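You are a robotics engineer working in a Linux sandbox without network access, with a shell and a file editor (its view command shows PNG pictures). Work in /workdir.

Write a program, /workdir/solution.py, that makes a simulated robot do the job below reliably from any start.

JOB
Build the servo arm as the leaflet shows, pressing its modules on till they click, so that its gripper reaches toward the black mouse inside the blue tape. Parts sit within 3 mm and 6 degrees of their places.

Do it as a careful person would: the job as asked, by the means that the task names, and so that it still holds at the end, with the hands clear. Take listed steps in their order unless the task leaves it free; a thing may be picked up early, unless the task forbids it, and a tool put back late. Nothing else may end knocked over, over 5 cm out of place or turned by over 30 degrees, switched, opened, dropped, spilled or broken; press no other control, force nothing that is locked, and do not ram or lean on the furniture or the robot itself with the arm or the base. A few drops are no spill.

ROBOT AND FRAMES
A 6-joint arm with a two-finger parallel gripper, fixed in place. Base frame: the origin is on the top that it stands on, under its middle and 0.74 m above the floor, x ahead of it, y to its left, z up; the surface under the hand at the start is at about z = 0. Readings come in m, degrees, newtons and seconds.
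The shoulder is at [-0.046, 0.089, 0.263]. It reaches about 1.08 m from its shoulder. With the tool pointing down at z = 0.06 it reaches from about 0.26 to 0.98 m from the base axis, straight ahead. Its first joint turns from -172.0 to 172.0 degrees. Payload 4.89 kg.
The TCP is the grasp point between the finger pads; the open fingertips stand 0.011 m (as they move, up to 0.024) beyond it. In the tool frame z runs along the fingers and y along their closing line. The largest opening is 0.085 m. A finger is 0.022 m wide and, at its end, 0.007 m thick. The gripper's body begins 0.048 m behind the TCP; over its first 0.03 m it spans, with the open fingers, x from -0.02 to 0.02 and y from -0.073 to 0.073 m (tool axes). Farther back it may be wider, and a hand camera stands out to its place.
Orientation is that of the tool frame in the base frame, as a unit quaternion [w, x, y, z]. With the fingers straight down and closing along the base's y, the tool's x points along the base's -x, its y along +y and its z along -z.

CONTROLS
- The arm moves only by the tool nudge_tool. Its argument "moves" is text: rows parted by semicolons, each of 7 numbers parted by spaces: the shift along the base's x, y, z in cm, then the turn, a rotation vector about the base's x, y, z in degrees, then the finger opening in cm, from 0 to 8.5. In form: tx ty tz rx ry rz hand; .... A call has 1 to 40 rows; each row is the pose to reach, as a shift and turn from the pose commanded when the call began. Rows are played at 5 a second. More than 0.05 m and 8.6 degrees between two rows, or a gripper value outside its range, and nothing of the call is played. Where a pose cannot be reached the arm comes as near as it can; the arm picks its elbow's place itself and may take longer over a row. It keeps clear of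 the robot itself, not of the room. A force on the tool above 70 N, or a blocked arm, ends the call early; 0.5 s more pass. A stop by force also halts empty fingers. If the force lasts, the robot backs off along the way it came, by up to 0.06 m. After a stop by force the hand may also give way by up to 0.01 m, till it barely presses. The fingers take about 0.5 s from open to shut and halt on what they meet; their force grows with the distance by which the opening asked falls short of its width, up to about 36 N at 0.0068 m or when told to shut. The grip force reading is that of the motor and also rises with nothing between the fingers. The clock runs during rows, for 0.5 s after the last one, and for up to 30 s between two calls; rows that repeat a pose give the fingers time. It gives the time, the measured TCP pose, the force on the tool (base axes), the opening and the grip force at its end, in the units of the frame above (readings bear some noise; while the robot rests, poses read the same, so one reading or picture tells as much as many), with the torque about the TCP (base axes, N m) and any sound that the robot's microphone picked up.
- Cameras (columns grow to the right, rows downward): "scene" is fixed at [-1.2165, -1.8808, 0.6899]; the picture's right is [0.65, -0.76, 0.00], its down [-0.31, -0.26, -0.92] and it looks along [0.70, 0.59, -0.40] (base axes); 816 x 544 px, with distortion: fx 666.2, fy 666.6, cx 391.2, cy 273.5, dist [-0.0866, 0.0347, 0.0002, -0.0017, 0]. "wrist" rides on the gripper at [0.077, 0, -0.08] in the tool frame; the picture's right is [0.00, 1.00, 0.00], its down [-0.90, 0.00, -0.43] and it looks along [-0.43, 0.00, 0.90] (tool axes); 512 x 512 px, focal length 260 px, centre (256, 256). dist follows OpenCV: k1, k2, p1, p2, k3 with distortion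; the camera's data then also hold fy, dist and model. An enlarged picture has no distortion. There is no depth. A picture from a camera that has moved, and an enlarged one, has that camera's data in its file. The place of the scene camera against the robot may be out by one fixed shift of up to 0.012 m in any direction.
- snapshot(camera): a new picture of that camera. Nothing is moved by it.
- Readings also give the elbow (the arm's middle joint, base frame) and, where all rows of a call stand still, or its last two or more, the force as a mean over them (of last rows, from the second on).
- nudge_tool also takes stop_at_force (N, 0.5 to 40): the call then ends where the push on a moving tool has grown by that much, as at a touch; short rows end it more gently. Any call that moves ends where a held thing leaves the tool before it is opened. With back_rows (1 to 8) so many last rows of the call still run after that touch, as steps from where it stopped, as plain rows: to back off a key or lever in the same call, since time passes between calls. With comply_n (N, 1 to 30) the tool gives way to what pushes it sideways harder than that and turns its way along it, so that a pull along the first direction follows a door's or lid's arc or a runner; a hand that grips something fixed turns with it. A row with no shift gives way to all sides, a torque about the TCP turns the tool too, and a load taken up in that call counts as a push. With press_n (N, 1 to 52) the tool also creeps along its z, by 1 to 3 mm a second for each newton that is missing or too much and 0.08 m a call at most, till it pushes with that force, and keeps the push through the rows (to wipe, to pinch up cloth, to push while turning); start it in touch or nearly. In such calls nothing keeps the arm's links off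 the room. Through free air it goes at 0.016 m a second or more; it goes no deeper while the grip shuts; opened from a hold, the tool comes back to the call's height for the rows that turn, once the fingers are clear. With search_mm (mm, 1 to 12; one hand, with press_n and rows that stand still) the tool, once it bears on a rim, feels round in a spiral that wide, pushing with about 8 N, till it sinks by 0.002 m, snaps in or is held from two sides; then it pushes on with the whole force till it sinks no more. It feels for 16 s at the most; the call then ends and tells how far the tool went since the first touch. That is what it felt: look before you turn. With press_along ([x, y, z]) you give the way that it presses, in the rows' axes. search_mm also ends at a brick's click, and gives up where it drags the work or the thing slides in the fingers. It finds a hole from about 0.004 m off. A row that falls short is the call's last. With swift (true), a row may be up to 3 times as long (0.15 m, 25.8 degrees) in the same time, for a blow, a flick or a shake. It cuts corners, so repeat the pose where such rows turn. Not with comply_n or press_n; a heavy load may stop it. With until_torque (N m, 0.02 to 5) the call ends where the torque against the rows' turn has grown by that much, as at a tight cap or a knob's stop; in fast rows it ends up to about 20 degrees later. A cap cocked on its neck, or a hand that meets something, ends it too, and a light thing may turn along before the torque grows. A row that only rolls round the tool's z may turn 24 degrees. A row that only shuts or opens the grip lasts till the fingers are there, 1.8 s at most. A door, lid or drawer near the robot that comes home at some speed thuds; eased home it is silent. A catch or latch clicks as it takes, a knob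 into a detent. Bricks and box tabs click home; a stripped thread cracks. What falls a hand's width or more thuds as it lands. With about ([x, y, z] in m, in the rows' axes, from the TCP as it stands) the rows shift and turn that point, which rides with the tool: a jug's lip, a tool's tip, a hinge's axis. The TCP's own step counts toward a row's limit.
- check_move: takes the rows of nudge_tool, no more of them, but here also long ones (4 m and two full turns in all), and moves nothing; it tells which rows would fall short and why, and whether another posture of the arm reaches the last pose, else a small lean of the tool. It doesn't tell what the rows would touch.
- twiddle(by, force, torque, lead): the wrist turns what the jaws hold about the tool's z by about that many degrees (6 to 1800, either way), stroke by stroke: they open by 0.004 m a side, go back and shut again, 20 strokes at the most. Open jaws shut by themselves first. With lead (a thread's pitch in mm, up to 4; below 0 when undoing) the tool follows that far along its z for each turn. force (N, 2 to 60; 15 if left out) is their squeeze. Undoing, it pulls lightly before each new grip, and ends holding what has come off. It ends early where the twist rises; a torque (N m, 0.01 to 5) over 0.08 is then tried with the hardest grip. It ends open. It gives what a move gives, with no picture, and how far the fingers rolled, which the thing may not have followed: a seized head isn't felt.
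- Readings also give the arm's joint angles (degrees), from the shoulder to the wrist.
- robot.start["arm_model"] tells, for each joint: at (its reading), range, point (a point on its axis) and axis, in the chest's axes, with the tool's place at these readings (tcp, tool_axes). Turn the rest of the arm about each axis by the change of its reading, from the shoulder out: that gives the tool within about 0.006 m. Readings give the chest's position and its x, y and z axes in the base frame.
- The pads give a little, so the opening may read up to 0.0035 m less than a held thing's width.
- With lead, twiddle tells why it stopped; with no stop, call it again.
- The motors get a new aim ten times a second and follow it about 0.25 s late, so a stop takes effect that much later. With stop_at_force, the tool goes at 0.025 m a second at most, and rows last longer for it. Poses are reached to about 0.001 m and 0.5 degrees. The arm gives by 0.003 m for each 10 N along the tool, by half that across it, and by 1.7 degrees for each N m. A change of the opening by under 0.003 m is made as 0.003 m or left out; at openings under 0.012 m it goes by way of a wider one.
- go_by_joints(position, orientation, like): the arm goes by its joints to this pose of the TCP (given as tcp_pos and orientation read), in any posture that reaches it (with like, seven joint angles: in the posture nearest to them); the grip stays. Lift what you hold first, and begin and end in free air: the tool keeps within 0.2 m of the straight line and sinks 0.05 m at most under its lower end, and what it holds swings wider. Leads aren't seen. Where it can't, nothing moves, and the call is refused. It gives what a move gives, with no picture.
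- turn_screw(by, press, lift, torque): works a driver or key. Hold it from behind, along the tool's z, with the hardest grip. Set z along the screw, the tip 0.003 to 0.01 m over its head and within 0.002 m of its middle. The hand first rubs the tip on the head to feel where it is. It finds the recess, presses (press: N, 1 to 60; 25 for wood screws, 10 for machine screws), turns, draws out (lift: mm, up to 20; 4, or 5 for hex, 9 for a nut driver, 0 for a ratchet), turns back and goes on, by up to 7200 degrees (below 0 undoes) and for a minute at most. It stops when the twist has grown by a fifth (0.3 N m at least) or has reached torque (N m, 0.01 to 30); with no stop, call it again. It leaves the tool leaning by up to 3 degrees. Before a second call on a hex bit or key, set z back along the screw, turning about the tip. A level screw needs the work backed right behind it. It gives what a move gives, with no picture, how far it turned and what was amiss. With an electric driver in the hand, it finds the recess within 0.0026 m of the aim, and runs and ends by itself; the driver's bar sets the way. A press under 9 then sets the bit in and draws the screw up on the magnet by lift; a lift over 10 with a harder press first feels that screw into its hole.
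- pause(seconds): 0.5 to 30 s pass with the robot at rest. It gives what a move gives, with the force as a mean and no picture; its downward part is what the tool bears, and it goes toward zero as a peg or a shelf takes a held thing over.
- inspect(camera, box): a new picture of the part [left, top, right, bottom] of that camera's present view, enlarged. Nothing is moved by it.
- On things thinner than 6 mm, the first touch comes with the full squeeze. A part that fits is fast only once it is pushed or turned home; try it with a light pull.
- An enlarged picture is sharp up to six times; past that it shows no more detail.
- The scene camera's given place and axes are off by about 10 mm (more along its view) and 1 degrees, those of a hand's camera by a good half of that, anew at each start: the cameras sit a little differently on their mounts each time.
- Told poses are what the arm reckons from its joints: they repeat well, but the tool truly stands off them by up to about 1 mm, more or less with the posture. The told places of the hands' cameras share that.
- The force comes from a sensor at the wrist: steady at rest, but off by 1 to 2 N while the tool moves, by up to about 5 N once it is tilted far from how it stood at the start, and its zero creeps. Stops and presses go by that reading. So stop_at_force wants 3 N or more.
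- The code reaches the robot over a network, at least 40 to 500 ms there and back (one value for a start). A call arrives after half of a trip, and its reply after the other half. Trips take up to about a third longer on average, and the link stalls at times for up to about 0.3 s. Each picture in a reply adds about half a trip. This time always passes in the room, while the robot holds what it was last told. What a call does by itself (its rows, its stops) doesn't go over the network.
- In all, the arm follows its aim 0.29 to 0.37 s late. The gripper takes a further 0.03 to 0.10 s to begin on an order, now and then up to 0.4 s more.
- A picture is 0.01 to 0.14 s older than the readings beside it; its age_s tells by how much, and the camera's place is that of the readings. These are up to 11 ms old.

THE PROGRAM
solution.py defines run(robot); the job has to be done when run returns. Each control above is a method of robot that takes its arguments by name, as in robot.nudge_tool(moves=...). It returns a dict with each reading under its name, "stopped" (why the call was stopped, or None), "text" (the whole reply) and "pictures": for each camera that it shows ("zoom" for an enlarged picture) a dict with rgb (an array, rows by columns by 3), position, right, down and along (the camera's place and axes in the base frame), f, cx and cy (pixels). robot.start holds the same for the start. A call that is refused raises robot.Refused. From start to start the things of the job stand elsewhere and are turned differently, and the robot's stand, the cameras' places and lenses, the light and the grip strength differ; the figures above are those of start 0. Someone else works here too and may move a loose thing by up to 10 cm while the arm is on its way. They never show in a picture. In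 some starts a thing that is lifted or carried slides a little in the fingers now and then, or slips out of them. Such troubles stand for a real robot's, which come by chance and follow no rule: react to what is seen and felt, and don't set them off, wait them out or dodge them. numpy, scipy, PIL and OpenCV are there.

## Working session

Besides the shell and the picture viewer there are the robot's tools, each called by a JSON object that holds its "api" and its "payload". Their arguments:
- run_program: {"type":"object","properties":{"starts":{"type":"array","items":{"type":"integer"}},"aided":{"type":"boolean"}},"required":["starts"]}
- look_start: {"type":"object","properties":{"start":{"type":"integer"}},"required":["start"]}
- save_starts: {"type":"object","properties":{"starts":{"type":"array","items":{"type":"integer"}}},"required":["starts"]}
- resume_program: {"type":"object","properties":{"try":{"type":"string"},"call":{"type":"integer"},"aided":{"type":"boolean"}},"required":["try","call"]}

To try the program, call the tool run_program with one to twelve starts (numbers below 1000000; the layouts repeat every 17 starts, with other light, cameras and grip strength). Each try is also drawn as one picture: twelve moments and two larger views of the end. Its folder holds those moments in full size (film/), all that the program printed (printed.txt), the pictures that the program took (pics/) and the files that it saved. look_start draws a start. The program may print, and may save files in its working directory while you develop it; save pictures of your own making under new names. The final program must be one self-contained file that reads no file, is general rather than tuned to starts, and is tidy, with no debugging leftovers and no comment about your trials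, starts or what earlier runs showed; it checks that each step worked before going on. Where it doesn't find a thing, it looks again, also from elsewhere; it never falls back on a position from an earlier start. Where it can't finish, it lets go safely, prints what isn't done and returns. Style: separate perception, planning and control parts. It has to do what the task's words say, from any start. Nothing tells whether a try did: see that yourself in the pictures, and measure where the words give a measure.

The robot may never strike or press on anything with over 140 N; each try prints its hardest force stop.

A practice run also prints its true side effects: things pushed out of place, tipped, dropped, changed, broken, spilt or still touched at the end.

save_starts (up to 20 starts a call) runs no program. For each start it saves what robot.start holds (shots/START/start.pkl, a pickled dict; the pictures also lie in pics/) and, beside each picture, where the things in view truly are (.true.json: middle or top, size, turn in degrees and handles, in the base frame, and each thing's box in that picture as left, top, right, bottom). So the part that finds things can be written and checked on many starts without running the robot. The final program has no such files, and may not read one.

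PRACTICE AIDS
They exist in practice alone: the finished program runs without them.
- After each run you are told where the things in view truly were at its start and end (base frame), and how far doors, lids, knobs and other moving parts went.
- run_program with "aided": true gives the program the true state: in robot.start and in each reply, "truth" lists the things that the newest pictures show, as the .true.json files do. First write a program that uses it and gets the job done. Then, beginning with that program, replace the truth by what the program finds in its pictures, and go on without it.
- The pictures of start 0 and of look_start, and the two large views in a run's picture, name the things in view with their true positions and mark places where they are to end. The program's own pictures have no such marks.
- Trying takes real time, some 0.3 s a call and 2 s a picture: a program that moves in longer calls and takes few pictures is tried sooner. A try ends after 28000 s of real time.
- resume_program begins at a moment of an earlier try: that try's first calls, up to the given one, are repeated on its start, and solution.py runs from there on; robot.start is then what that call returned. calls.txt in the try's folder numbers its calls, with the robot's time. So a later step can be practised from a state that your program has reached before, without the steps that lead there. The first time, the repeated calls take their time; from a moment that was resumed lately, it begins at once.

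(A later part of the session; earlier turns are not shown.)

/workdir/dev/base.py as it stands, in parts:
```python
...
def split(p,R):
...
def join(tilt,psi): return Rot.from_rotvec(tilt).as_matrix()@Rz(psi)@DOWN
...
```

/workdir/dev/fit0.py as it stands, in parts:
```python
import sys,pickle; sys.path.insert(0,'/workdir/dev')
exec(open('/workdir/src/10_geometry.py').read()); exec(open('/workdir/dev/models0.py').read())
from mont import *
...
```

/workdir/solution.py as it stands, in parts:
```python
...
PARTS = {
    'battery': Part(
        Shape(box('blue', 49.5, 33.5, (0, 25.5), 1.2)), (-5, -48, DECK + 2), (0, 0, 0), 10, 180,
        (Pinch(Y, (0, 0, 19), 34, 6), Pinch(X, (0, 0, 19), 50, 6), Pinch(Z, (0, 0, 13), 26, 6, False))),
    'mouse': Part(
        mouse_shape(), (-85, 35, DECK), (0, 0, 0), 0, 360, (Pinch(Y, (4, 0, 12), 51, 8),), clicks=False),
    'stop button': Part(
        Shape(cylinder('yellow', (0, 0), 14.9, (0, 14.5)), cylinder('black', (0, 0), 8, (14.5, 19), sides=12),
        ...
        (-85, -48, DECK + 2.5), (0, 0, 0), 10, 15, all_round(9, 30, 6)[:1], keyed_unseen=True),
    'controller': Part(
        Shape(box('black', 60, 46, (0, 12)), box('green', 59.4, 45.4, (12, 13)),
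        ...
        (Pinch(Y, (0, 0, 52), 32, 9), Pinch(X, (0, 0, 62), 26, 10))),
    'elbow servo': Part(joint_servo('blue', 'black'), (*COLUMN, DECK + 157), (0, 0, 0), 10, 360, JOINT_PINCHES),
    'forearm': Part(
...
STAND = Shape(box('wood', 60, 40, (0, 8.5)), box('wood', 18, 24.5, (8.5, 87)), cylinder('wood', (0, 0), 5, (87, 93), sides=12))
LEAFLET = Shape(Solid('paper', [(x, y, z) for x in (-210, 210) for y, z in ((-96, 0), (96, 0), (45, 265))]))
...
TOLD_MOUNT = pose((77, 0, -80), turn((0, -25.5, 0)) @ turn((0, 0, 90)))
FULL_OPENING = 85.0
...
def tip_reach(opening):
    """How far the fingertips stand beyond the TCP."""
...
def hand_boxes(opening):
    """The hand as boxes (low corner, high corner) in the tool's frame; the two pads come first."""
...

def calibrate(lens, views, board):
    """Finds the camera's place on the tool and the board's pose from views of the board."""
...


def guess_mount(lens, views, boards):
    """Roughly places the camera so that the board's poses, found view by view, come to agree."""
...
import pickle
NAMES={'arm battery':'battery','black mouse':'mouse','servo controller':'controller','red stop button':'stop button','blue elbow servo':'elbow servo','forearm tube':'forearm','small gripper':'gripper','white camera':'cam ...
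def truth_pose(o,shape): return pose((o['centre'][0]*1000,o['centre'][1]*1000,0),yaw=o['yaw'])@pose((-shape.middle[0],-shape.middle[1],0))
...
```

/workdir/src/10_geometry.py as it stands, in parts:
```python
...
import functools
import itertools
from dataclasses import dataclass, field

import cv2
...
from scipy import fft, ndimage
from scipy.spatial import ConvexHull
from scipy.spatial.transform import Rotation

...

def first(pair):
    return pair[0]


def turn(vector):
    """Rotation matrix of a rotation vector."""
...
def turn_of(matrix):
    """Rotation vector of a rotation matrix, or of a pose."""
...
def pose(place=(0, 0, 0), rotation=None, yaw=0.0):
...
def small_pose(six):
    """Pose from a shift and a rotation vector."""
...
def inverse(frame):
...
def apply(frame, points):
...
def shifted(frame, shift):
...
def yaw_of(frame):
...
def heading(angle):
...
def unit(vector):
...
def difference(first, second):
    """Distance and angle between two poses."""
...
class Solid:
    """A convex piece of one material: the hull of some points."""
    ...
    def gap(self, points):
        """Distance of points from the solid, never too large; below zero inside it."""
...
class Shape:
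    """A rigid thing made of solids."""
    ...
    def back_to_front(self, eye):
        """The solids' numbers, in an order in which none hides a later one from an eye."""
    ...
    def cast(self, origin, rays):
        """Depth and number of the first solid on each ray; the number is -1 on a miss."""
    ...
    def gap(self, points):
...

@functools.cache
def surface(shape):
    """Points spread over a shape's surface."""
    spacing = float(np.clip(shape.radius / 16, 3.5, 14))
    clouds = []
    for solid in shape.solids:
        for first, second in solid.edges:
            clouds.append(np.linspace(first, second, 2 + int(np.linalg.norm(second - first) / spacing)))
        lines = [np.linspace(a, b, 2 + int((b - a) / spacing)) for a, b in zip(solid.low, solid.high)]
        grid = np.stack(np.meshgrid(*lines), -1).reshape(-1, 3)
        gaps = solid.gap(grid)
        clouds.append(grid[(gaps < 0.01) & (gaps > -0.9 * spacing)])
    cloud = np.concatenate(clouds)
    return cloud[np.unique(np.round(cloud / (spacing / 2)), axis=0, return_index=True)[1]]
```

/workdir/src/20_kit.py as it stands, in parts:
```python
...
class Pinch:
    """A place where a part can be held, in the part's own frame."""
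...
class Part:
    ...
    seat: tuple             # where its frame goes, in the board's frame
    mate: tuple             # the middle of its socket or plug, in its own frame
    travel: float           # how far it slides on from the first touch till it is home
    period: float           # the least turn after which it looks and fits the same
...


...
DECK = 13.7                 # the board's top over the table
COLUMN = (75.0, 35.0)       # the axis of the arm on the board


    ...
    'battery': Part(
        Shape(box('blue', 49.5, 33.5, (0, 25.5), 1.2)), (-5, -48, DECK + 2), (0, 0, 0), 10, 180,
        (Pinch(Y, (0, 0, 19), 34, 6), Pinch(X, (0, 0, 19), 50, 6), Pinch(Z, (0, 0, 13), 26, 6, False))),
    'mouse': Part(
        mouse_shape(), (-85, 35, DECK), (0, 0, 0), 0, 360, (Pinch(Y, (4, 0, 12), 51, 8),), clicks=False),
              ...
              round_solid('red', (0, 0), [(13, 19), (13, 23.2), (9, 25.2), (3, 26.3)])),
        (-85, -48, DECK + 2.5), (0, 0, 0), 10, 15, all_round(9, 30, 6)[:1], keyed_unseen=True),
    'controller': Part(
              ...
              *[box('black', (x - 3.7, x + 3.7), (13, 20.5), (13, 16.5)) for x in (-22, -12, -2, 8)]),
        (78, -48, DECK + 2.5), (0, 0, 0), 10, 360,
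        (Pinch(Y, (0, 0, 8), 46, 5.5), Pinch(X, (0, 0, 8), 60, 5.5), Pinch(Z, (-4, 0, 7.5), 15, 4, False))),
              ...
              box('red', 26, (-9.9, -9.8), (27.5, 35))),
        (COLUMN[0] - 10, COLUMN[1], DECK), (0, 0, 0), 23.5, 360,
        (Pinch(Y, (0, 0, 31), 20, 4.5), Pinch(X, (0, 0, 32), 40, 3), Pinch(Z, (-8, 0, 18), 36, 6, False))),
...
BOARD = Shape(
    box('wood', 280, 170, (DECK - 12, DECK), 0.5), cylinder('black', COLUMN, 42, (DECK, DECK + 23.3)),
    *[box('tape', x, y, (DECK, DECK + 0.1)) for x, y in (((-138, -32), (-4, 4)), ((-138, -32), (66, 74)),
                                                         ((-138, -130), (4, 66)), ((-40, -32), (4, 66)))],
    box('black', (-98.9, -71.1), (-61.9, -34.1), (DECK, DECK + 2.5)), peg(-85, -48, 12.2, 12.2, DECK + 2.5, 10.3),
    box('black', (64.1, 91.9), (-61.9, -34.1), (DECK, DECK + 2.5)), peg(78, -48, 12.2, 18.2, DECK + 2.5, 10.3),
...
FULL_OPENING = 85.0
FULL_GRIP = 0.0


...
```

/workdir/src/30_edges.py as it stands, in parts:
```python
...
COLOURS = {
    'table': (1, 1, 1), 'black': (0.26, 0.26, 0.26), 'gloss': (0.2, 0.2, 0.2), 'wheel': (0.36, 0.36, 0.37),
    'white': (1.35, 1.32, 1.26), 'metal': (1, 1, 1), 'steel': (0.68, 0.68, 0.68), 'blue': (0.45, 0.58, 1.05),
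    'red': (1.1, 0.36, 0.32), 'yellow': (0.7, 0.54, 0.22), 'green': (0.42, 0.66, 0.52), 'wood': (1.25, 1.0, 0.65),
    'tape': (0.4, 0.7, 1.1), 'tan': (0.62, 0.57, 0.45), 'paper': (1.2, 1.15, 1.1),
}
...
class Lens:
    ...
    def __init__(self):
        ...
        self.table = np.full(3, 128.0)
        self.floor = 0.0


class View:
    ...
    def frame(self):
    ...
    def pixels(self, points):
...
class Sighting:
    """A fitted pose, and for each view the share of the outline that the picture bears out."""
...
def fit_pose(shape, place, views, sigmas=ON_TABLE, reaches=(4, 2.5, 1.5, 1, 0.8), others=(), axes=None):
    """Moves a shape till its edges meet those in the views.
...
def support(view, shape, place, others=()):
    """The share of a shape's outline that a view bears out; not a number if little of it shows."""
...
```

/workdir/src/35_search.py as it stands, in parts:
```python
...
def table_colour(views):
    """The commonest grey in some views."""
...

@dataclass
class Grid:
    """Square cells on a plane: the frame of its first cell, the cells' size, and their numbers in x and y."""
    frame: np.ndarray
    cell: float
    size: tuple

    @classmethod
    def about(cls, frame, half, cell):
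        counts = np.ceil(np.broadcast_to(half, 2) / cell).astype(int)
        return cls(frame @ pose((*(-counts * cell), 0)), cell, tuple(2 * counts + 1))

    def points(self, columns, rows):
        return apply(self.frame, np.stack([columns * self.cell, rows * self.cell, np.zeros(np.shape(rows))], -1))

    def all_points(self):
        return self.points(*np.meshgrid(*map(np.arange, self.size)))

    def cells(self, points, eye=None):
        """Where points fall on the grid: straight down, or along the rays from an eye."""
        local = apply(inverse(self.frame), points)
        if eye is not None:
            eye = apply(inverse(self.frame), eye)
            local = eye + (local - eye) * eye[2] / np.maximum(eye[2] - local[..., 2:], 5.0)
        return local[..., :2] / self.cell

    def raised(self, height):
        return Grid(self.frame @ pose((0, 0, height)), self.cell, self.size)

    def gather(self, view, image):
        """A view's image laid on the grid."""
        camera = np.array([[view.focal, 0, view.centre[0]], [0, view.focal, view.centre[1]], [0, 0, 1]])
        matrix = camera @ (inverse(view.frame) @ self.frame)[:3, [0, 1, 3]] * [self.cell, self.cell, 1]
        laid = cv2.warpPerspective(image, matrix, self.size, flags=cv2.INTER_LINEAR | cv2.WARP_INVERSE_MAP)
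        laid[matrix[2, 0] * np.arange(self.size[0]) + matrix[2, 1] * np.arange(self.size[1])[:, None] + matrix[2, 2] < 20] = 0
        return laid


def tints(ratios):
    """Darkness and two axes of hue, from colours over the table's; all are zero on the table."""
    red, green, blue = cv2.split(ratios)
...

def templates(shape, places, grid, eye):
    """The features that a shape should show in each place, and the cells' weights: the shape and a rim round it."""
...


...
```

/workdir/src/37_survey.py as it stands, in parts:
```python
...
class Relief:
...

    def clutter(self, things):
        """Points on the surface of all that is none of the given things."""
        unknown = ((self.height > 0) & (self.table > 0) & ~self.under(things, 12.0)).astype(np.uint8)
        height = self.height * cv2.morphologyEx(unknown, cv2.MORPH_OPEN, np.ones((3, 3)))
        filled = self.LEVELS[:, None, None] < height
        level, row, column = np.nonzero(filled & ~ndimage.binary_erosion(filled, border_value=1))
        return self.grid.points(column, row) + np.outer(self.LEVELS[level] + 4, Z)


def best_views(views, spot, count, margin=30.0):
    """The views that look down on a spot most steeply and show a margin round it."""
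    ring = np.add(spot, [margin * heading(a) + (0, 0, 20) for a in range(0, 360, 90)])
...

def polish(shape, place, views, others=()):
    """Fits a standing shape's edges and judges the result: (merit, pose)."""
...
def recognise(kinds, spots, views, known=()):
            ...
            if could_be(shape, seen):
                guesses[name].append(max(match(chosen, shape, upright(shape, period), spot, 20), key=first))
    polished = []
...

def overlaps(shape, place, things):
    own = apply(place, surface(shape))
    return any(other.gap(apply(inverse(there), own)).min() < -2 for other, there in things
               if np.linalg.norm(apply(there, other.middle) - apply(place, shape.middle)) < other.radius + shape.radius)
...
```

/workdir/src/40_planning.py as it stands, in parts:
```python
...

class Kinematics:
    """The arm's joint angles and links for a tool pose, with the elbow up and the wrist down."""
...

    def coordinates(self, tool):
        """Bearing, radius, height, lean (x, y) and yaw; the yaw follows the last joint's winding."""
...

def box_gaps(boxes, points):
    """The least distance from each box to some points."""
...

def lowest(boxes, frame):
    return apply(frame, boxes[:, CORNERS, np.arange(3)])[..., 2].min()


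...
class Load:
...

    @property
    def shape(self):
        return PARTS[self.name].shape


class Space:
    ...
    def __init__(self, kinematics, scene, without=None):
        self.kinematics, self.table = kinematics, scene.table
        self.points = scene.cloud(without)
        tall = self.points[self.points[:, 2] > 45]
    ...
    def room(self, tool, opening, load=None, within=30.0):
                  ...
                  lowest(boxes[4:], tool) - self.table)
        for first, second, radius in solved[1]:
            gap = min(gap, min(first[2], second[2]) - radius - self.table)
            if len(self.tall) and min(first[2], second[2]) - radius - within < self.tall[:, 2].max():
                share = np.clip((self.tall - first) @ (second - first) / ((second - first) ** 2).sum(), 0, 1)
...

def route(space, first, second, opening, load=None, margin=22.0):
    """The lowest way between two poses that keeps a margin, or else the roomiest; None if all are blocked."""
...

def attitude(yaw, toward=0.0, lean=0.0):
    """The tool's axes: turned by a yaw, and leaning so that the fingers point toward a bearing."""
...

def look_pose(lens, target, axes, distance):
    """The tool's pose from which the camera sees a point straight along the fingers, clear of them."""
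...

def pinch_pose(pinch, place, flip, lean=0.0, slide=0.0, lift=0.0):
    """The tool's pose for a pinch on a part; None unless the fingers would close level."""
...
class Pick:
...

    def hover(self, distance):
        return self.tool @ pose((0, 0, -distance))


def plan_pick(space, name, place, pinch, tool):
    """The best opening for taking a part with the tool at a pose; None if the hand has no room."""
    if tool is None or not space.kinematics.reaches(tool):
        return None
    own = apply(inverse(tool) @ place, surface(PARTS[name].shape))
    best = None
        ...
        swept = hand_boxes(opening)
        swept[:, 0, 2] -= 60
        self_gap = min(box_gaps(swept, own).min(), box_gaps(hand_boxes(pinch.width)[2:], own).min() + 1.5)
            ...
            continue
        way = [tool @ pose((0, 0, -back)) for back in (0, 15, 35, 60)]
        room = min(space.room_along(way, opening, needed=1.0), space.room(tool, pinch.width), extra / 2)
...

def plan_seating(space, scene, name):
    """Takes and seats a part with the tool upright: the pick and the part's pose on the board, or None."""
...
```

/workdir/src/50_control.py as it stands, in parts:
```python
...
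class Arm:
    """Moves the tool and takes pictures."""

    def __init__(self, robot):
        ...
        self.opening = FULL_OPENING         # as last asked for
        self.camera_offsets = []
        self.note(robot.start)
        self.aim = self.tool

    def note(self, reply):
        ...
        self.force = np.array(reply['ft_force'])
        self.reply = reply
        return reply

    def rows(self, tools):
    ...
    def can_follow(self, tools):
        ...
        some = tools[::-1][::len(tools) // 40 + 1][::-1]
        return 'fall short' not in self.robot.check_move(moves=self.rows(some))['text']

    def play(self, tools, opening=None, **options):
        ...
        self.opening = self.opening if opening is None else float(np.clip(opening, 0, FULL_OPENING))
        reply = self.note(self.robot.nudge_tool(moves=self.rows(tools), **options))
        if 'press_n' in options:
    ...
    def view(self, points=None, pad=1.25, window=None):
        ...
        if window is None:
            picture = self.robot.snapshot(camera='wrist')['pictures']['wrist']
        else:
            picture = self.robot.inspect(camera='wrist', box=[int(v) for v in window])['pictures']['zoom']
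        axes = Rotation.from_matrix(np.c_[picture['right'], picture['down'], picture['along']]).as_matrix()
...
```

View /workdir/pics/b.png

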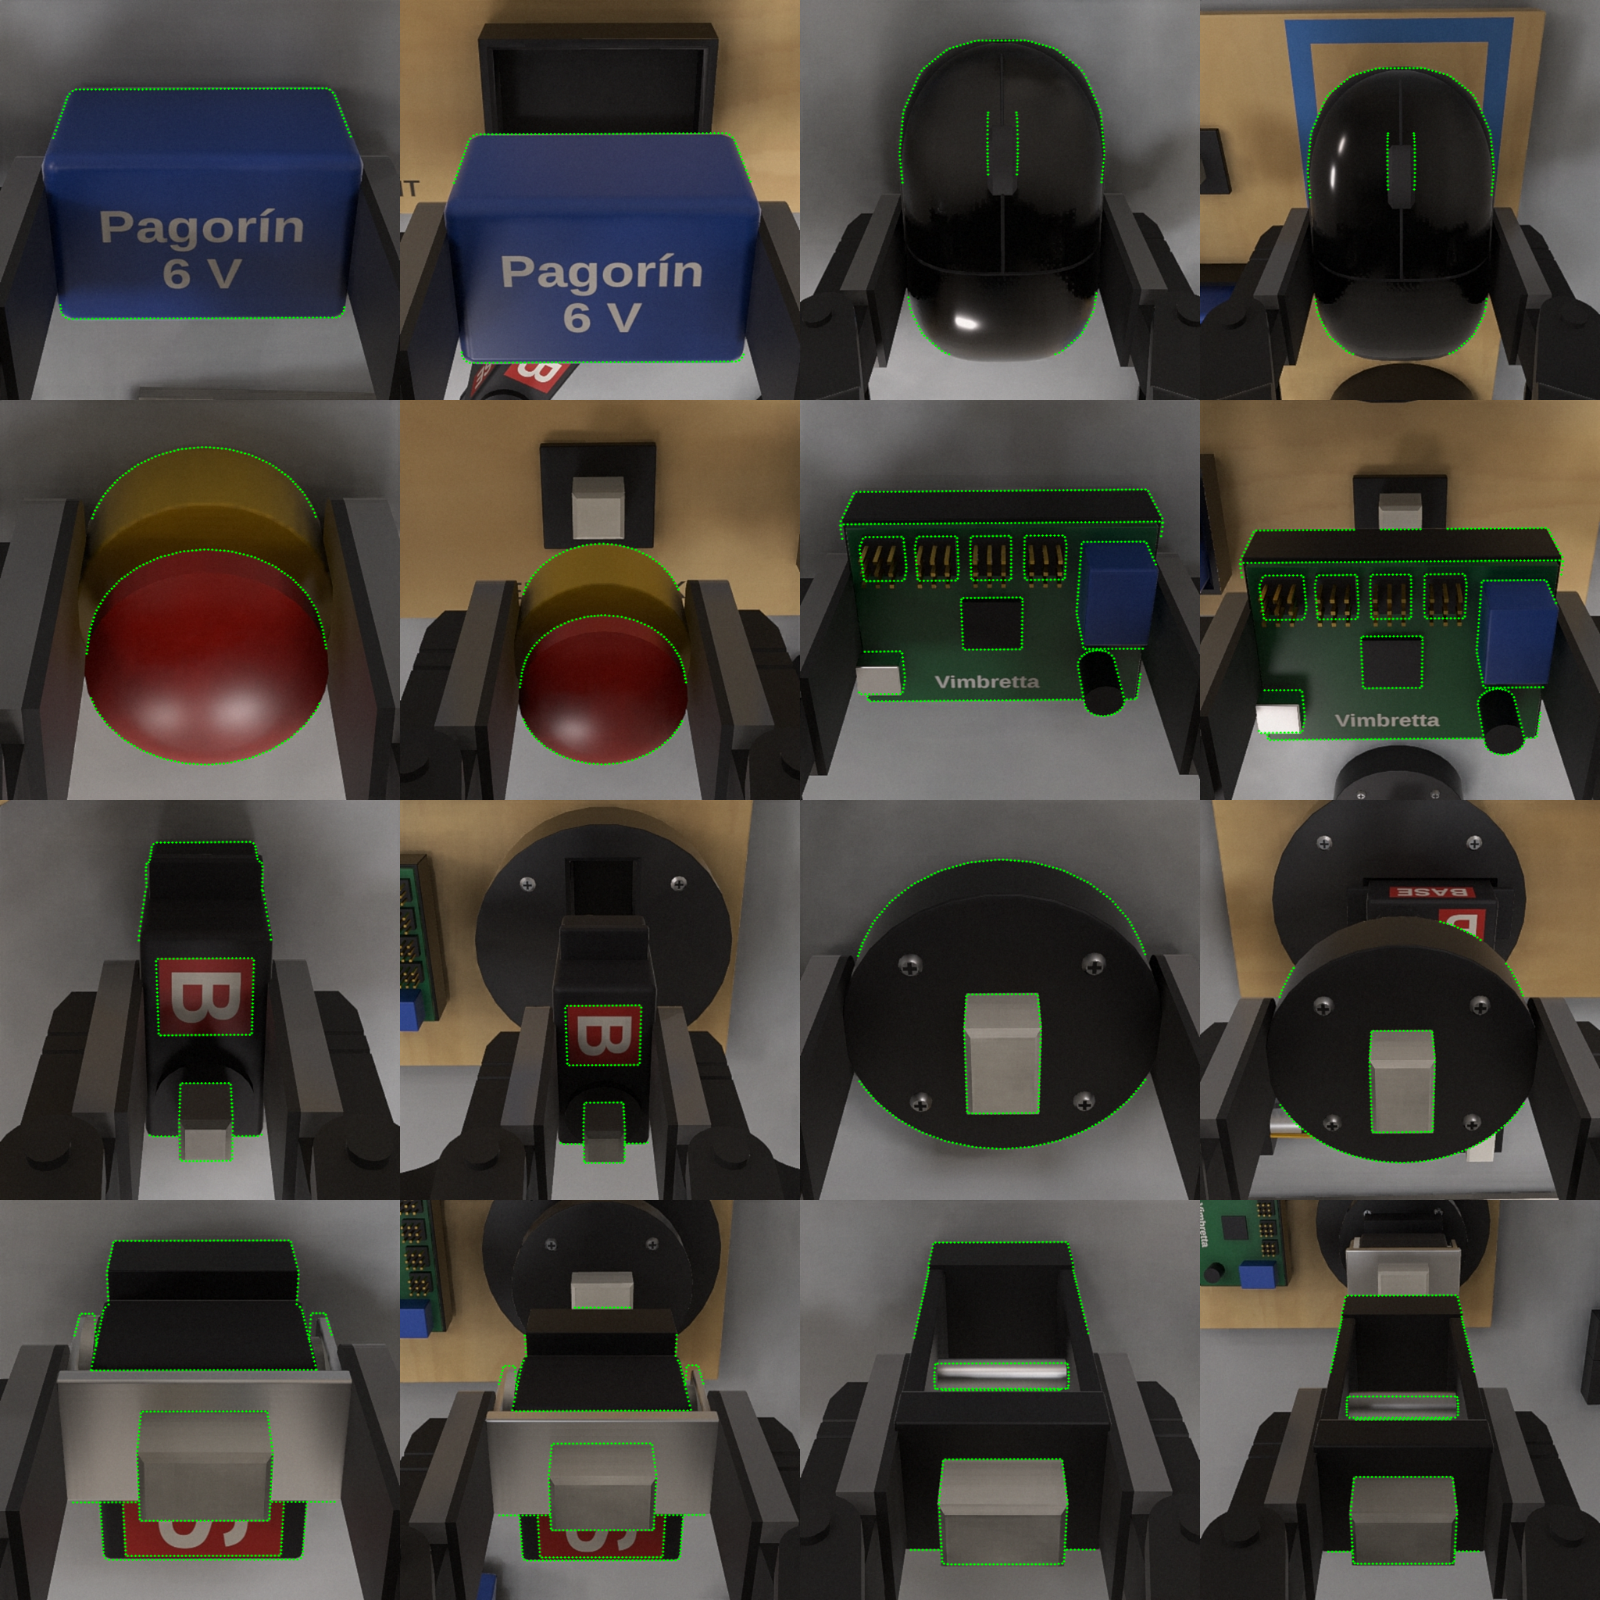

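```bash
cd /workdir && python - <<'E'
import re
def sub(path,a,b,count=1):
    s=open(path).read(); assert a in s,(path,a); open(path,'w').write(s.replace(a,b) if count==0 else s.replace(a,b,count))

# geometry
g='src/10_geometry.py'
sub(g,'''def first(pair):
    return pair[0]
''','''def score(option):
    """The number that leads a tuple, to sort options by."""
    return option[0]
''')
open(g,'a').write('''

@functools.cache
def rests(shape, period=360.0):
    """The poses in which a shape can lie on a table, with its middle over the origin; upright comes first."""
    volumes = [ConvexHull(solid.points).volume for solid in shape.solids]
    arms = shape.corners - np.average([solid.points.mean(0) for solid in shape.solids], axis=0, weights=volumes)
    spins = [turn((0, 0, angle)) for angle in np.arange(0, 360, period)]
    downs, found = [], []
    for down in [np.array([0, 0, -1.0])] + sorted(ConvexHull(arms).equations[:, :3], key=lambda way: (arms @ way).max()):
        lay = Rotation.align_vectors([(0, 0, -1)], [down])[0].as_matrix()
        tipped = [(arms @ (turn(12 * heading(angle)) @ lay)[2]).min() for angle in range(0, 360, 30)]
        steady = max(tipped) < (arms @ lay[2]).min() + 0.15
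        if not downs or (steady and all(other @ spin @ down < 0.9 for other in downs for spin in spins)):
            downs.append(down)
            found.append(pose((*-(lay @ shape.middle)[:2], -(shape.corners @ lay[2]).min()), lay))
    return found


def foot(shape, place):
    """The point under a shape's middle, at the height of its lowest corner."""
    return np.r_[apply(place, shape.middle)[:2], apply(place, shape.corners)[:, 2].min()]
''')

# kit
k='src/20_kit.py'
sub(k,"    mate: tuple             # the middle of its socket or plug, in its own frame\n","    mate: tuple             # the middle of its socket or plug, in its own frame; it is pressed over this\n")
sub(k,"COLUMN = (75.0, 35.0)       # the axis of the arm on the board\n","FOOT = DECK + 2.3           # the floor of the tray and of the base servo's pocket\nCOLUMN = (75.0, 35.0)       # the axis of the arm on the board\n")
sub(k,"(-5, -48, DECK + 2), (0, 0, 0), 10, 180,","(-5, -48, FOOT), (0, 0, 0), 10, 180,")
sub(k,"Pinch(Z, (0, 0, 13), 26, 6, False))),\n    'mouse'","Pinch(Z, (0, 0, 13), 26, 6, False)),\n        clicks=False),\n    'mouse'")
sub(k,"(-85, -48, DECK + 2.5), (0, 0, 0), 10, 15,","(-85, -48, DECK + 3), (0, 0, 0), 10, 15,")
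sub(k,"(78, -48, DECK + 2.5), (0, 0, 0), 10, 360,","(78, -48, DECK + 3), (-2, 0, 0), 10, 360,")
sub(k,"(COLUMN[0] - 10, COLUMN[1], DECK), (0, 0, 0), 23.5, 360,","(COLUMN[0] - 10, COLUMN[1], FOOT), (-6, 0, 0), 21.5, 360,")
for h in (38,51,89,157,195,210,167,86,223): sub(k,f"DECK + {h})",f"FOOT + {h})")
sub(k,"FULL_GRIP = 0.0\n","")

sub('src/30_edges.py',"        self.floor = 0.0\n","")

# search
s=open('src/35_search.py').read()
i=s.index('def templates(')
s=s[:i]+'''def paint(sheets, grid, eye):
    """Draws lists of (shape, pose) on a grid as an eye sees them, one below the other: colours and cover."""
    width, height = grid.size
    canvas = np.zeros((len(sheets), 2 * height, 2 * width, 4), np.uint8)
    canvas[..., :3] = 128
    for sheet, things in zip(canvas, sheets):
        for shape, place in things:
            cuts = np.cumsum([len(solid.points) for solid in shape.solids])
            outlines = np.split((grid.cells(apply(place, shape.points), eye) * 32 + 8).astype(np.int32), cuts)
            for number in shape.back_to_front(apply(inverse(place), eye)):
                material = shape.solids[number].material
                colour = [128.0 * value for value in COLOURS[material]] + [40 if material == 'metal' else 128]
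                cv2.fillConvexPoly(sheet, cv2.convexHull(outlines[number]), colour, shift=4)
    strip = cv2.resize(canvas.reshape(-1, 2 * width, 4), None, fx=0.5, fy=0.5, interpolation=cv2.INTER_AREA)
    strip = strip.astype(np.float32) / 128
    return cv2.GaussianBlur(strip[..., :3], (0, 0), 0.5), strip[..., 3]


def templates(shape, places, grid, eye):
    """The features that a shape should show in each place, and the cells' weights: the shape and a rim round it."""
    colours, cover = paint([[(shape, place)] for place in places], grid, eye)
    weight = np.where((cover > 0.3) & (cover < 0.33), cover, cv2.dilate(np.sign(cover), np.ones((5, 5))))
    return features(colours).reshape(5, len(places), -1, grid.size[0]), weight.reshape(len(places), -1, grid.size[0])


def unexplained(seen, things, grid, eye):
    """Features without those that some known things account for."""
    colours, cover = paint([sorted(things, key=lambda thing: apply(thing[1], thing[0].middle)[2])], grid, eye)
    expected = features(colours)
    alike = np.min([np.linalg.norm(seen[:3] - np.roll(expected[:3], way, (1, 2)), axis=0)
                    for way in itertools.product((-1, 0, 1), repeat=2)], axis=0) < 0.5
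    covered = cv2.dilate(cover, np.ones((3, 3))) > 0
    edged = cv2.dilate(cv2.magnitude(*expected[3:]), np.ones((3, 3))) > 0.3
    return np.concatenate([seen[:3] * ~(alike & covered), seen[3:] * ~edged])


def match(views, shape, attitudes, spot, reach, others=(), cell=2.0):
    """Tries a shape in each attitude all round a spot: the best (likeness, pose) for each attitude."""
    plane = pose(np.add(spot, (0, 0, 10)))
    places = [shifted(attitude, spot) for attitude in attitudes]
    corners = np.concatenate([apply(place, shape.corners) for place in places])
    steps = int(reach / cell)
    shared, total = np.zeros((2, len(places), 2 * steps + 1, 2 * steps + 1), np.float32)
    for view in views:
        eye = view.frame[:3, 3]
        extent = Grid(plane, cell, (1, 1)).cells(corners, eye).clip(-150, 150)
        low, high = np.floor(extent.min(0)) - 4, np.ceil(extent.max(0)) + 5
        small = Grid(plane @ pose((*low * cell, 0)), cell, tuple((high - low).astype(int)))
        large = Grid(small.frame @ pose((-steps * cell, -steps * cell, 0)), cell,
                     tuple(fft.next_fast_len(int(side) + 2 * steps, real=True) for side in small.size))
        seen, valid = features_on(large, view)
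        if others:
            seen = unexplained(seen, others, large, eye)
        wanted, weight = templates(shape, places, small, eye)
        image = fft.rfft2(np.concatenate([seen, [(seen ** 2).sum(0), 0.3 + 0.7 * valid]]))
        pattern = fft.rfft2(np.concatenate([wanted * weight, [weight, (wanted ** 2).sum(0) * weight]]), valid.shape)
        products = image[:, None] * pattern.conj()
        sums = fft.irfft2(np.array([products[:5].sum(0), products[5:].sum(0)]), valid.shape)
        shared += sums[0, :, :2 * steps + 1, :2 * steps + 1]
        total += sums[1, :, :2 * steps + 1, :2 * steps + 1]
    found = []
    for scores, place in zip(2 * shared / (total + 1e-3), places):
        row, column = np.unravel_index(scores.argmax(), scores.shape)
        found.append((float(scores[row, column]), shifted(place, ((column - steps) * cell, (row - steps) * cell, 0))))
    return found


def all_yaws(rest, period=360.0, step=15.0):
    return [pose(yaw=yaw) @ rest for yaw in np.arange(0, period, step)]


def polish(shape, period, place, views, others=(), reach=8.0):
    """Fits a resting shape near a pose and judges the result: (merit, pose)."""
    if not views:
        return 0.0, place
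    spot = foot(shape, place)
    turns = (0,) if period < 90 and place[2, 2] > 0.9 else np.arange(-9, 10, 3)
    near = match(views, shape, [pose(yaw=yaw) @ shifted(place, -spot) for yaw in turns], spot, reach, others)
    fitted = fit_pose(shape, max(near, key=score)[1], views, reaches=(3.5, 2.5, 1.5, 1, 0.8), others=others)
    alike = match(views, shape, [shifted(fitted.place, -spot)], spot, 0, others, 1.5)[0][0]
    return 0.6 * alike + 0.4 * np.nan_to_num(fitted.support, nan=0.3).mean(), fitted.place


def examine(part, place, views, others):
    """Fits a part near where it is thought to be, also turned end for end: (merit, pose)."""
    merit, fitted = polish(part.shape, part.period, place, views, others, 14.0)
    if part.period > 180 or place[2, 2] < 0.9:
        spot = foot(part.shape, fitted)
        other = polish(part.shape, part.period, pose(spot, yaw=180) @ shifted(fitted, -spot), views, others)
        if other[0] > merit + 0.02:
            return other
    return merit, fitted


def find_board(view, spot):
    """The board's rough pose from one wide view, or None."""
    likeness, place = max(match([view], BOARD, all_yaws(rests(BOARD)[0], step=7.5), spot, 480, cell=5.0), key=score)
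    return fit_board(place, view).place if likeness > 0.6 else None


def fit_board(place, view):
    return fit_pose(BOARD, place, [view], (20, 20, 20, 0.1, 0.1, 5), (18, 14, 10, 7, 5, 3, 2))


def fit_hold(shape, hold, view, others, wide=False):
    """Fits a held part: it can slide and turn only in the plane of the pads."""
    sigmas, reaches = ((8, 0.15, 8, 0.1, 12, 0.15), (7, 5, 3, 2, 1.5, 1, 0.8)) if wide else \\
        ((3, 0.15, 2, 0.1, 4, 0.15), (2, 1.5, 1, 0.8))
    found = fit_pose(shape, view.tool @ hold, [view], sigmas, reaches, others, view.tool[:3, :3])
    return Sighting(inverse(view.tool) @ found.place, np.nan_to_num(found.support))


def slide_in_hand(shape, before, view, others):
    """How a held part has moved in the tool's frame since an earlier sighting; None if the view does not tell."""
    best = fit_hold(shape, before.place, view, others)
    if best.support < 0.85 * before.support:
        centre = pose(apply(before.place, shape.middle))
        starts = [centre @ small_pose((x, 0, z, 0, tilt, 0)) @ inverse(centre) @ before.place
                  for x, z, tilt in itertools.product((0, -6, 6), (0, 7), (0, -10, 10))]
        best = max([best] + [fit_hold(shape, start, view, others, True) for start in starts], key=lambda fit: fit.support[0])
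    if best.support < 0.6 * before.support:
        return None
    drawn = [view.pixels(apply(view.tool @ fit.place, shape.corners)) for fit in (before, best)]
    moved = np.linalg.norm(drawn[1] - drawn[0], axis=1).mean() * np.linalg.norm(view.lens.mount[:3, 3]) / view.focal
    return best.place @ inverse(before.place) if moved > 0.45 else np.eye(4)
'''
open('src/35_search.py','w').write(s)

# survey
s=open('src/37_survey.py').read()
i,j=s.index('def polish('),s.index('def overlaps(')
s=s[:i]+'''def recognise(kinds, spots, views, known):
    """Finds standing things at some spots. The kinds map names to (shape, period); gives the poses by name."""
    guesses = {name: [] for name in kinds}
    for spot in spots:
        chosen = best_views(views, spot, 2)
        for name, (shape, period) in kinds.items():
            if chosen and could_be(shape, features_on(Grid.about(pose(spot), shape.radius + 20, 2.0), chosen[0])[0]):
                attitudes = all_yaws(rests(shape)[0], period, 15 if shape.radius < 70 else 10)
                guesses[name].append(max(match(chosen, shape, attitudes, spot, max(20, shape.radius / 2)), key=score))
    polished = [(*polish(shape, period, place, best_views(views, foot(shape, place), 4), known), name)
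                for name, (shape, period) in kinds.items() for place in best_guesses(guesses[name], 3)]
    found = {}
    for merit, place, name in sorted(polished, key=score, reverse=True):
        taken = [(kinds[other][0], there) for other, there in found.items()] + known
        if merit > LEAST_MERIT and name not in found and not overlaps(kinds[name][0], place, taken):
            found[name] = place
    return found


def best_guesses(guesses, count):
    """The best few distinct poses out of some (likeness, pose)."""
    chosen = []
    for likeness, place in sorted(guesses, key=score, reverse=True):
        steps = [difference(place, other) for other in chosen]
        if likeness > 0.3 and len(chosen) < count and all(shift > 8 or angle > 25 for shift, angle in steps):
            chosen.append(place)
    return chosen


def seek(part, views, spot, reach, others, board):
    """Finds a part within reach of a spot, in any attitude, on the table or on the board: (merit, pose)."""
    shape, guesses = part.shape, []
    for level, rest in itertools.product((0, DECK), rests(shape, part.period)):
        attitudes = all_yaws(rest, part.period if rest[2, 2] > 0.9 else 360, 15 if shape.radius < 70 else 10)
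        if level == 0 or BOARD.gap(apply(inverse(board), [spot]))[0] < 1.4 * reach:
            found = match(views[-3:], shape, attitudes, np.r_[spot[:2], board[2, 3] + level], reach, others, 2.5)
            guesses += [(likeness, place) for likeness, place in found
                        if (level > 0) == (np.abs(apply(inverse(board) @ place, shape.middle)[:2]) < BOARD.high[:2]).all()]
    polished = [polish(shape, part.period, place, best_views(views, foot(shape, place), 4), others)
                for place in best_guesses(guesses, 8)]
    return max([(merit + 0.03 * (place[2, 2] > 0.9), place) for merit, place in polished
                if not overlaps(shape, place, others, 8.0)] + [(0.0, None)], key=score)


'''+s[j:]
s=s.replace('def overlaps(shape, place, things):','def overlaps(shape, place, things, depth=2.0):').replace('.min() < -2 for','.min() < -depth for').replace('key=first','key=score')
i,j=s.index('    def clutter('),s.index('def best_views')
s=s[:i]+'''    def clutter(self, things):
        """Points on the surface of all that is none of the given things. Wide patches are taken to be flat."""
        unknown = ((self.height > 0) & (self.table > 0) & ~self.under(things, 12.0)).astype(np.uint8)
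        labels, _ = ndimage.label(cv2.morphologyEx(unknown, cv2.MORPH_OPEN, np.ones((4, 4))))
        wide = np.bincount(labels.ravel())[labels] * self.grid.cell ** 2 > 70 ** 2
        filled = self.LEVELS[:, None, None] < np.minimum(self.height, np.where(wide, 40, 120)) * (labels > 0)
        level, row, column = np.nonzero(filled & ~ndimage.binary_erosion(filled, border_value=1))
        return self.grid.points(column, row) + np.outer(self.LEVELS[level] + 4, Z)


'''+s[j:]
open('src/37_survey.py','w').write(s)
E
grep -n "first" src/*.py | grep -v "first, second\|first\[" | head -30
```

```text
src/10_geometry.py:79:    step = inverse(first) @ second
src/10_geometry.py:89:        _, first, face = np.unique(np.round(hull.equations, 5) + 0.0, axis=0,
src/10_geometry.py:93:        self.planes = hull.equations[first]
src/10_geometry.py:178:        """Depth and number of the first solid on each ray; the number is -1 on a miss."""
src/10_geometry.py:205:    """The poses in which a shape can lie on a table, with its middle over the origin; upright comes first."""
src/20_kit.py:23:    travel: float           # how far it slides on from the first touch till it is home
src/20_kit.py:157:    """The hand as boxes (low corner, high corner) in the tool's frame; the two pads come first."""
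src/30_edges.py:169:    """Least squares step that pays little heed to outliers and keeps near the first guess."""
src/35_search.py:20:    """Square cells on a plane: the frame of its first cell, the cells' size, and their numbers in x and y."""
src/40_planning.py:149:                share = np.clip((self.tall - first) @ (second - first) / ((second - first) ** 2).sum(), 0, 1)
src/40_planning.py:150:                nearest = np.linalg.norm(self.tall - first - share[:, None] * (second - first), axis=1).min()
src/40_planning.py:166:    """Poses on the straight way between two poses, without the first."""
src/40_planning.py:174:    start, goal = kinematics.coordinates(first), kinematics.coordinates(second)
src/40_planning.py:188:    corners = [first] + corners + [second]
src/40_planning.py:194:    ends = min(space.room(first, opening, load), space.room(second, opening, load))
src/50_control.py:63:        for first in range(0, len(rows), 40):
src/50_control.py:64:            reply = self.play(rows[first:first + 40], opening)
```

```bash
cd /workdir && python - <<'E'
def sub(path,a,b):
    s=open(path).read(); assert a in s,(path,a); open(path,'w').write(s.replace(a,b,1))
def between(path,a,b,new):
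    s=open(path).read(); i=s.index(a); j=s.index(b,i) if b else len(s); open(path,'w').write(s[:i]+new+s[j:])
p='src/40_planning.py'
sub('src/10_geometry.py','from scipy.spatial import ConvexHull\n','from scipy.spatial import ConvexHull, KDTree\n')
sub('src/10_geometry.py','from dataclasses import dataclass, field\n','from dataclasses import dataclass, field, replace\n')
sub(p,'''    def coordinates(self, tool):''','''    def roll(self, tool):
        return self.solve(tool)[0][5]

    def bearing(self, point):
        return np.degrees(np.arctan2(point[1] - self.shoulder[1], point[0] - self.shoulder[0]))

    def coordinates(self, tool):''')
between(p,'@dataclass\nclass Scene','def box_gaps','''@dataclass
class Scene:
    """What the robot knows of the table."""
    table: float                                    # the height below which nothing may go
    board: np.ndarray = None
    wall: np.ndarray = None                         # a frame whose y axis points out of the free space
    ground: np.ndarray = None                       # the sides of a region that surely is table
    loose: dict = field(default_factory=dict)       # name of a part: its pose
    built: dict = field(default_factory=dict)       # name of a part: its pose on the board
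    fixtures: list = field(default_factory=list)    # (shape, pose)
    clutter: np.ndarray = field(default_factory=lambda: np.zeros((0, 3)))
    barred: list = field(default_factory=list)      # poses of the tool that it could not get to

    def structure(self):
        """The board and the parts on it as (shape, pose) in the board's frame."""
        return [(BOARD, np.eye(4))] + [(PARTS[name].shape, place) for name, place in self.built.items()]

    def things(self, without=None):
        """All known things as (shape, pose)."""
        found = [(PARTS[name].shape, place) for name, place in self.loose.items() if name != without] + self.fixtures
        if self.board is not None:
            found += [(shape, self.board @ place) for shape, place in self.structure()]
        return found

    def around(self, point, distance, without=None):
        """The known things that come within about a distance of a point, seen from above."""
        return [(shape, place) for shape, place in self.things(without)
                if np.linalg.norm((apply(place, shape.middle) - point)[:2]) < distance + shape.radius]

    def cloud(self, without=None):
        return np.concatenate([apply(place, surface(shape)) for shape, place in self.things(without)] + [self.clutter])

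    def before(self, name):
        """The scene as it will be when it is a part's turn."""
        done = list(PARTS)[:list(PARTS).index(name)]
        return replace(self, built={**{other: pose(PARTS[other].seat) for other in done}, **self.built},
                       loose={other: place for other, place in self.loose.items() if other not in done})

    def bars(self, tool):
        return any(shift < 12 and angle < 8 for shift, angle in (difference(tool, other) for other in self.barred))


''')
sub(p,'''def lowest(boxes, frame):
    return apply(frame, boxes[:, CORNERS, np.arange(3)])[..., 2].min()
''','''def box_corners(boxes, frame):
    return apply(frame, boxes[:, CORNERS, np.arange(3)])


def lowest(boxes, frame):
    return box_corners(boxes, frame)[..., 2].min()
''')
sub(p,"self.kinematics, self.table = kinematics, scene.table\n","self.kinematics, self.scene, self.table = kinematics, scene, scene.table\n")
sub(p,'''        for first, second, radius in solved[1]:
            gap = min(gap, min(first[2], second[2]) - radius - self.table)
''','''        if self.scene.wall is not None:
            gap = min(gap, -box_corners(boxes, inverse(self.scene.wall) @ tool)[..., 1].max())
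        for first, second, radius in solved[1][2:]:
            gap = min(gap, min(first[2], second[2]) - radius - self.table)
        for first, second, radius in solved[1]:
''')
between(p,'def route(','def attitude','''def routes(space, first, second, opening, load=None, cruise=0.0, margin=22.0):
    """Ways between two poses: those that keep a margin, the lowest first, and then the roomiest of the others."""
    ends = min(space.room(first, opening, load), space.room(second, opening, load))
    needed = min(margin, ends - 1.5)
    least, tight = min(3.0, needed - 1), []
    for height in max(first[2, 3], second[2, 3], cruise) + np.array([0, 25, 50, 80, 115, 150, 200, 260, 330]):
        tools = arc(space.kinematics, first, second, height)
        if tools is None:
            continue
        between = [tool for tool in tools if min(np.linalg.norm((tool - end)[:2, 3]) for end in (first, second)) > 35]
        room = space.room_along(tools, opening, load, least)
        if room >= needed and space.room_along(between, opening, load, margin) >= margin:
            yield tools
        elif room > least:
            tight.append((room - height / 100, tools))
    yield from (tools for _, tools in sorted(tight, key=score, reverse=True))


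''')
between(p,'def look_pose','def pinch_pose','''def viewpoints(space, lens, spot, distance, yaw, lean):
    """Free poses from which the camera sees a spot along the fingers.

    Those come first that are nearest to a wished yaw and lean (outward, leftward), both from the spot's bearing.
    """
    bearing = space.kinematics.bearing(spot)
    options = itertools.product((0, 50, -50, 100, -100, 180), range(-40, 41, 10), (-20, 0, 20), (0, 90))
    for spin, outward, leftward, farther in sorted(
            options, key=lambda o: abs(o[0]) / 4 + np.hypot(o[1] - lean[0], o[2] - lean[1]) + o[3] / 5):
        slant = np.hypot(outward, leftward)
        axes = attitude(bearing + yaw + spin, bearing + np.degrees(np.arctan2(leftward, outward)), slant)
        away = (distance + farther) / np.cos(np.radians(slant)) ** 0.7
        tool = pose(spot - axes[:, 2] * away - axes @ lens.mount[:3, 3], axes)
        if space.room(tool, FULL_OPENING) >= 20:
            yield tool


''')
between(p,'def pinch_pose','@dataclass\nclass Pick','''def pinch_pose(pinch, place, flip, lean=0.0, slide=0.0):
    """The tool's pose for a pinch on a part; None unless the fingers would close about level."""
    closing = place[:3, :3] @ np.array(pinch.closing, float) * flip
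    if abs(closing[2]) > 0.4:
        return None
    along = turn(closing * lean) @ unit(-np.array(Z) + closing * closing[2])
    frame = pose(apply(place, pinch.point), np.c_[np.cross(closing, along), closing, along])
    return frame @ pose((slide, 0, pinch.depth - tip_reach(pinch.width)))


''')
sub(p,'''    def hover(self, distance):
        return self.tool @ pose((0, 0, -distance))
''','''    @property
    def hover(self):
        return self.tool @ pose((0, 0, -HOVER))
''')
sub(p,'class Kinematics:','''HOVER = 60.0                # how far before a grasp the hand stops to look


class Kinematics:''')
sub(p,"    if tool is None or not space.kinematics.reaches(tool):\n        return None\n    own","    if tool is None or not space.kinematics.reaches(tool) or space.scene.bars(tool):\n        return None\n    own")
sub(p,"swept[:, 0, 2] -= 60","swept[:, 0, 2] -= HOVER")
sub(p,"for back in (0, 15, 35, 60)]","for back in (0, 15, 35, HOVER)]")
between(p,'def plan_seating',None,'''def plan_seating(space, name, place):
    """Takes and seats a standing part with the tool upright: (pick, the part's pose on the board), or None."""
    part, scene, options = PARTS[name], space.scene, []
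    if place[2, 2] < 0.98:
        return None
    turnable = part.period < 180
    for rank, pinch in enumerate(pinch for pinch in part.pinches if pinch.seats):
        for spin, flip in [(a, 1) for a in np.arange(0, 360, part.period)] if turnable else [(0, 1), (0, -1)]:
            start = place @ pose(yaw=spin)
            pick = plan_pick(space, name, start, pinch, pinch_pose(pinch, start, flip))
            if pick is None:
                continue
            for end_spin in np.arange(0, 360, max(part.period, 90)):
                seat = pose(part.seat, yaw=end_spin)
                tool = scene.board @ seat @ inverse(pick.load.hold)
                room = space.room_along([shifted(tool, (0, 0, up)) for up in (0, 20, 50)], pinch.width + 8, needed=0.8)
                if room < 0.8 or scene.bars(tool):
                    continue
                rolls = np.array([space.kinematics.roll(pick.tool), space.kinematics.roll(tool)])
                cost = abs(rolls[0] - rolls[1]) / 200 + np.maximum(abs(rolls) - 160, 0).sum() / 2
                cost -= min(pick.room, 7) + 0.5 * min(room, 4) + 0.1 * space.room(shifted(tool, (0, 0, 45)), pinch.width + 8)
                cost += 1.5 * rank * (len(part.pinches) < 8) + max(abs(rolls[1]) - 100, 0) * part.keyed_unseen
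                options.append((cost, pick, seat))
    return min(options, key=score)[1:] if options else None


def any_picks(space, name, place, leans):
    """All ways to take a part with the tool leaning about the fingers' closing line: (cost, pick)."""
    part, found = PARTS[name], []
    level = max(foot(part.shape, place)[2], space.table)
    spins = np.arange(0, 180, part.period) if part.period < 180 and place[2, 2] > 0.98 else (0,)
    for pinch, spin, flip, lean in itertools.product(part.pinches, spins, (1, -1), leans):
        start = place @ pose(yaw=spin)
        tool = pinch_pose(pinch, start, flip, lean)
        if tool is None:
            continue
        needed = max(0.0, level + 2.2 - lowest(hand_boxes(pinch.width)[:2], tool))
        for lift in (needed, needed + 3):
            pick = plan_pick(space, name, start, pinch, shifted(tool, (0, 0, lift))) if lift < 9 else None
            if pick:
                lever = np.linalg.norm((apply(start, pinch.point) - apply(start, part.shape.middle))[:2])
                found.append((abs(lean) / 12 + lift / 4 + lever / 15 - min(pick.room, 7) - pinch.seats, pick))
    return sorted(found, key=score)


def free_spots(space, shape, near, count=24):
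    """Spots on the table with room for a shape; best are the roomy ones near a point and in easy reach."""
    scene = space.scene
    spots = Grid.about(scene.board, 640, 20.0).all_points().reshape(-1, 3)
    spots = spots[(spots[:, :2] @ scene.ground[:, :2].T + scene.ground[:, 2]).max(1) < 0]
    clear = KDTree(space.points[:, :2]).query(spots[:, :2])[0] - (shape.high - shape.low)[:2].min() / 2
    radius = np.linalg.norm((spots - space.kinematics.shoulder)[:, :2], axis=1)
    cost = np.linalg.norm(spots - near, axis=1) / 90 - np.minimum(clear, 65) / 9 + np.maximum(abs(radius - 620) - 230, 0) / 25
    chosen = []
    for spot in spots[clear > 18][np.argsort(cost[clear > 18])]:
        if len(chosen) < count and all(np.linalg.norm(spot - other) > 45 for other in chosen):
            chosen.append(spot)
    return chosen


def plan_transfer(space, name, place, rest, accept):
    """Takes a part in any way and lays it down elsewhere in a rest pose: (pick, new pose), or None."""
    shape = PARTS[name].shape
    picks = []
    for _, pick in any_picks(space, name, place, (0, 10, -10, 20, -20, 30, -30, 37, -37, 45, -45, 53, -53, 60, -60)):
        tool = shifted(rest @ inverse(pick.load.hold), (0, 0, space.table))
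        boxes = hand_boxes(pick.load.pinch.width)
        if tool[2, 2] < -0.45 and abs(tool[2, 1]) < 0.2 and lowest(boxes[:2], tool) > space.table + 1.5 \\
                and lowest(boxes[4:], tool) > space.table + 4:
            picks.append(pick)
    refused = set()
    for pick, (number, spot) in itertools.product(picks[:8], enumerate(free_spots(space, shape, foot(shape, place)))):
        options = []
        for yaw in range(0, 360, 30):
            goal = pose(spot, yaw=yaw) @ rest
            tool = goal @ inverse(pick.load.hold)
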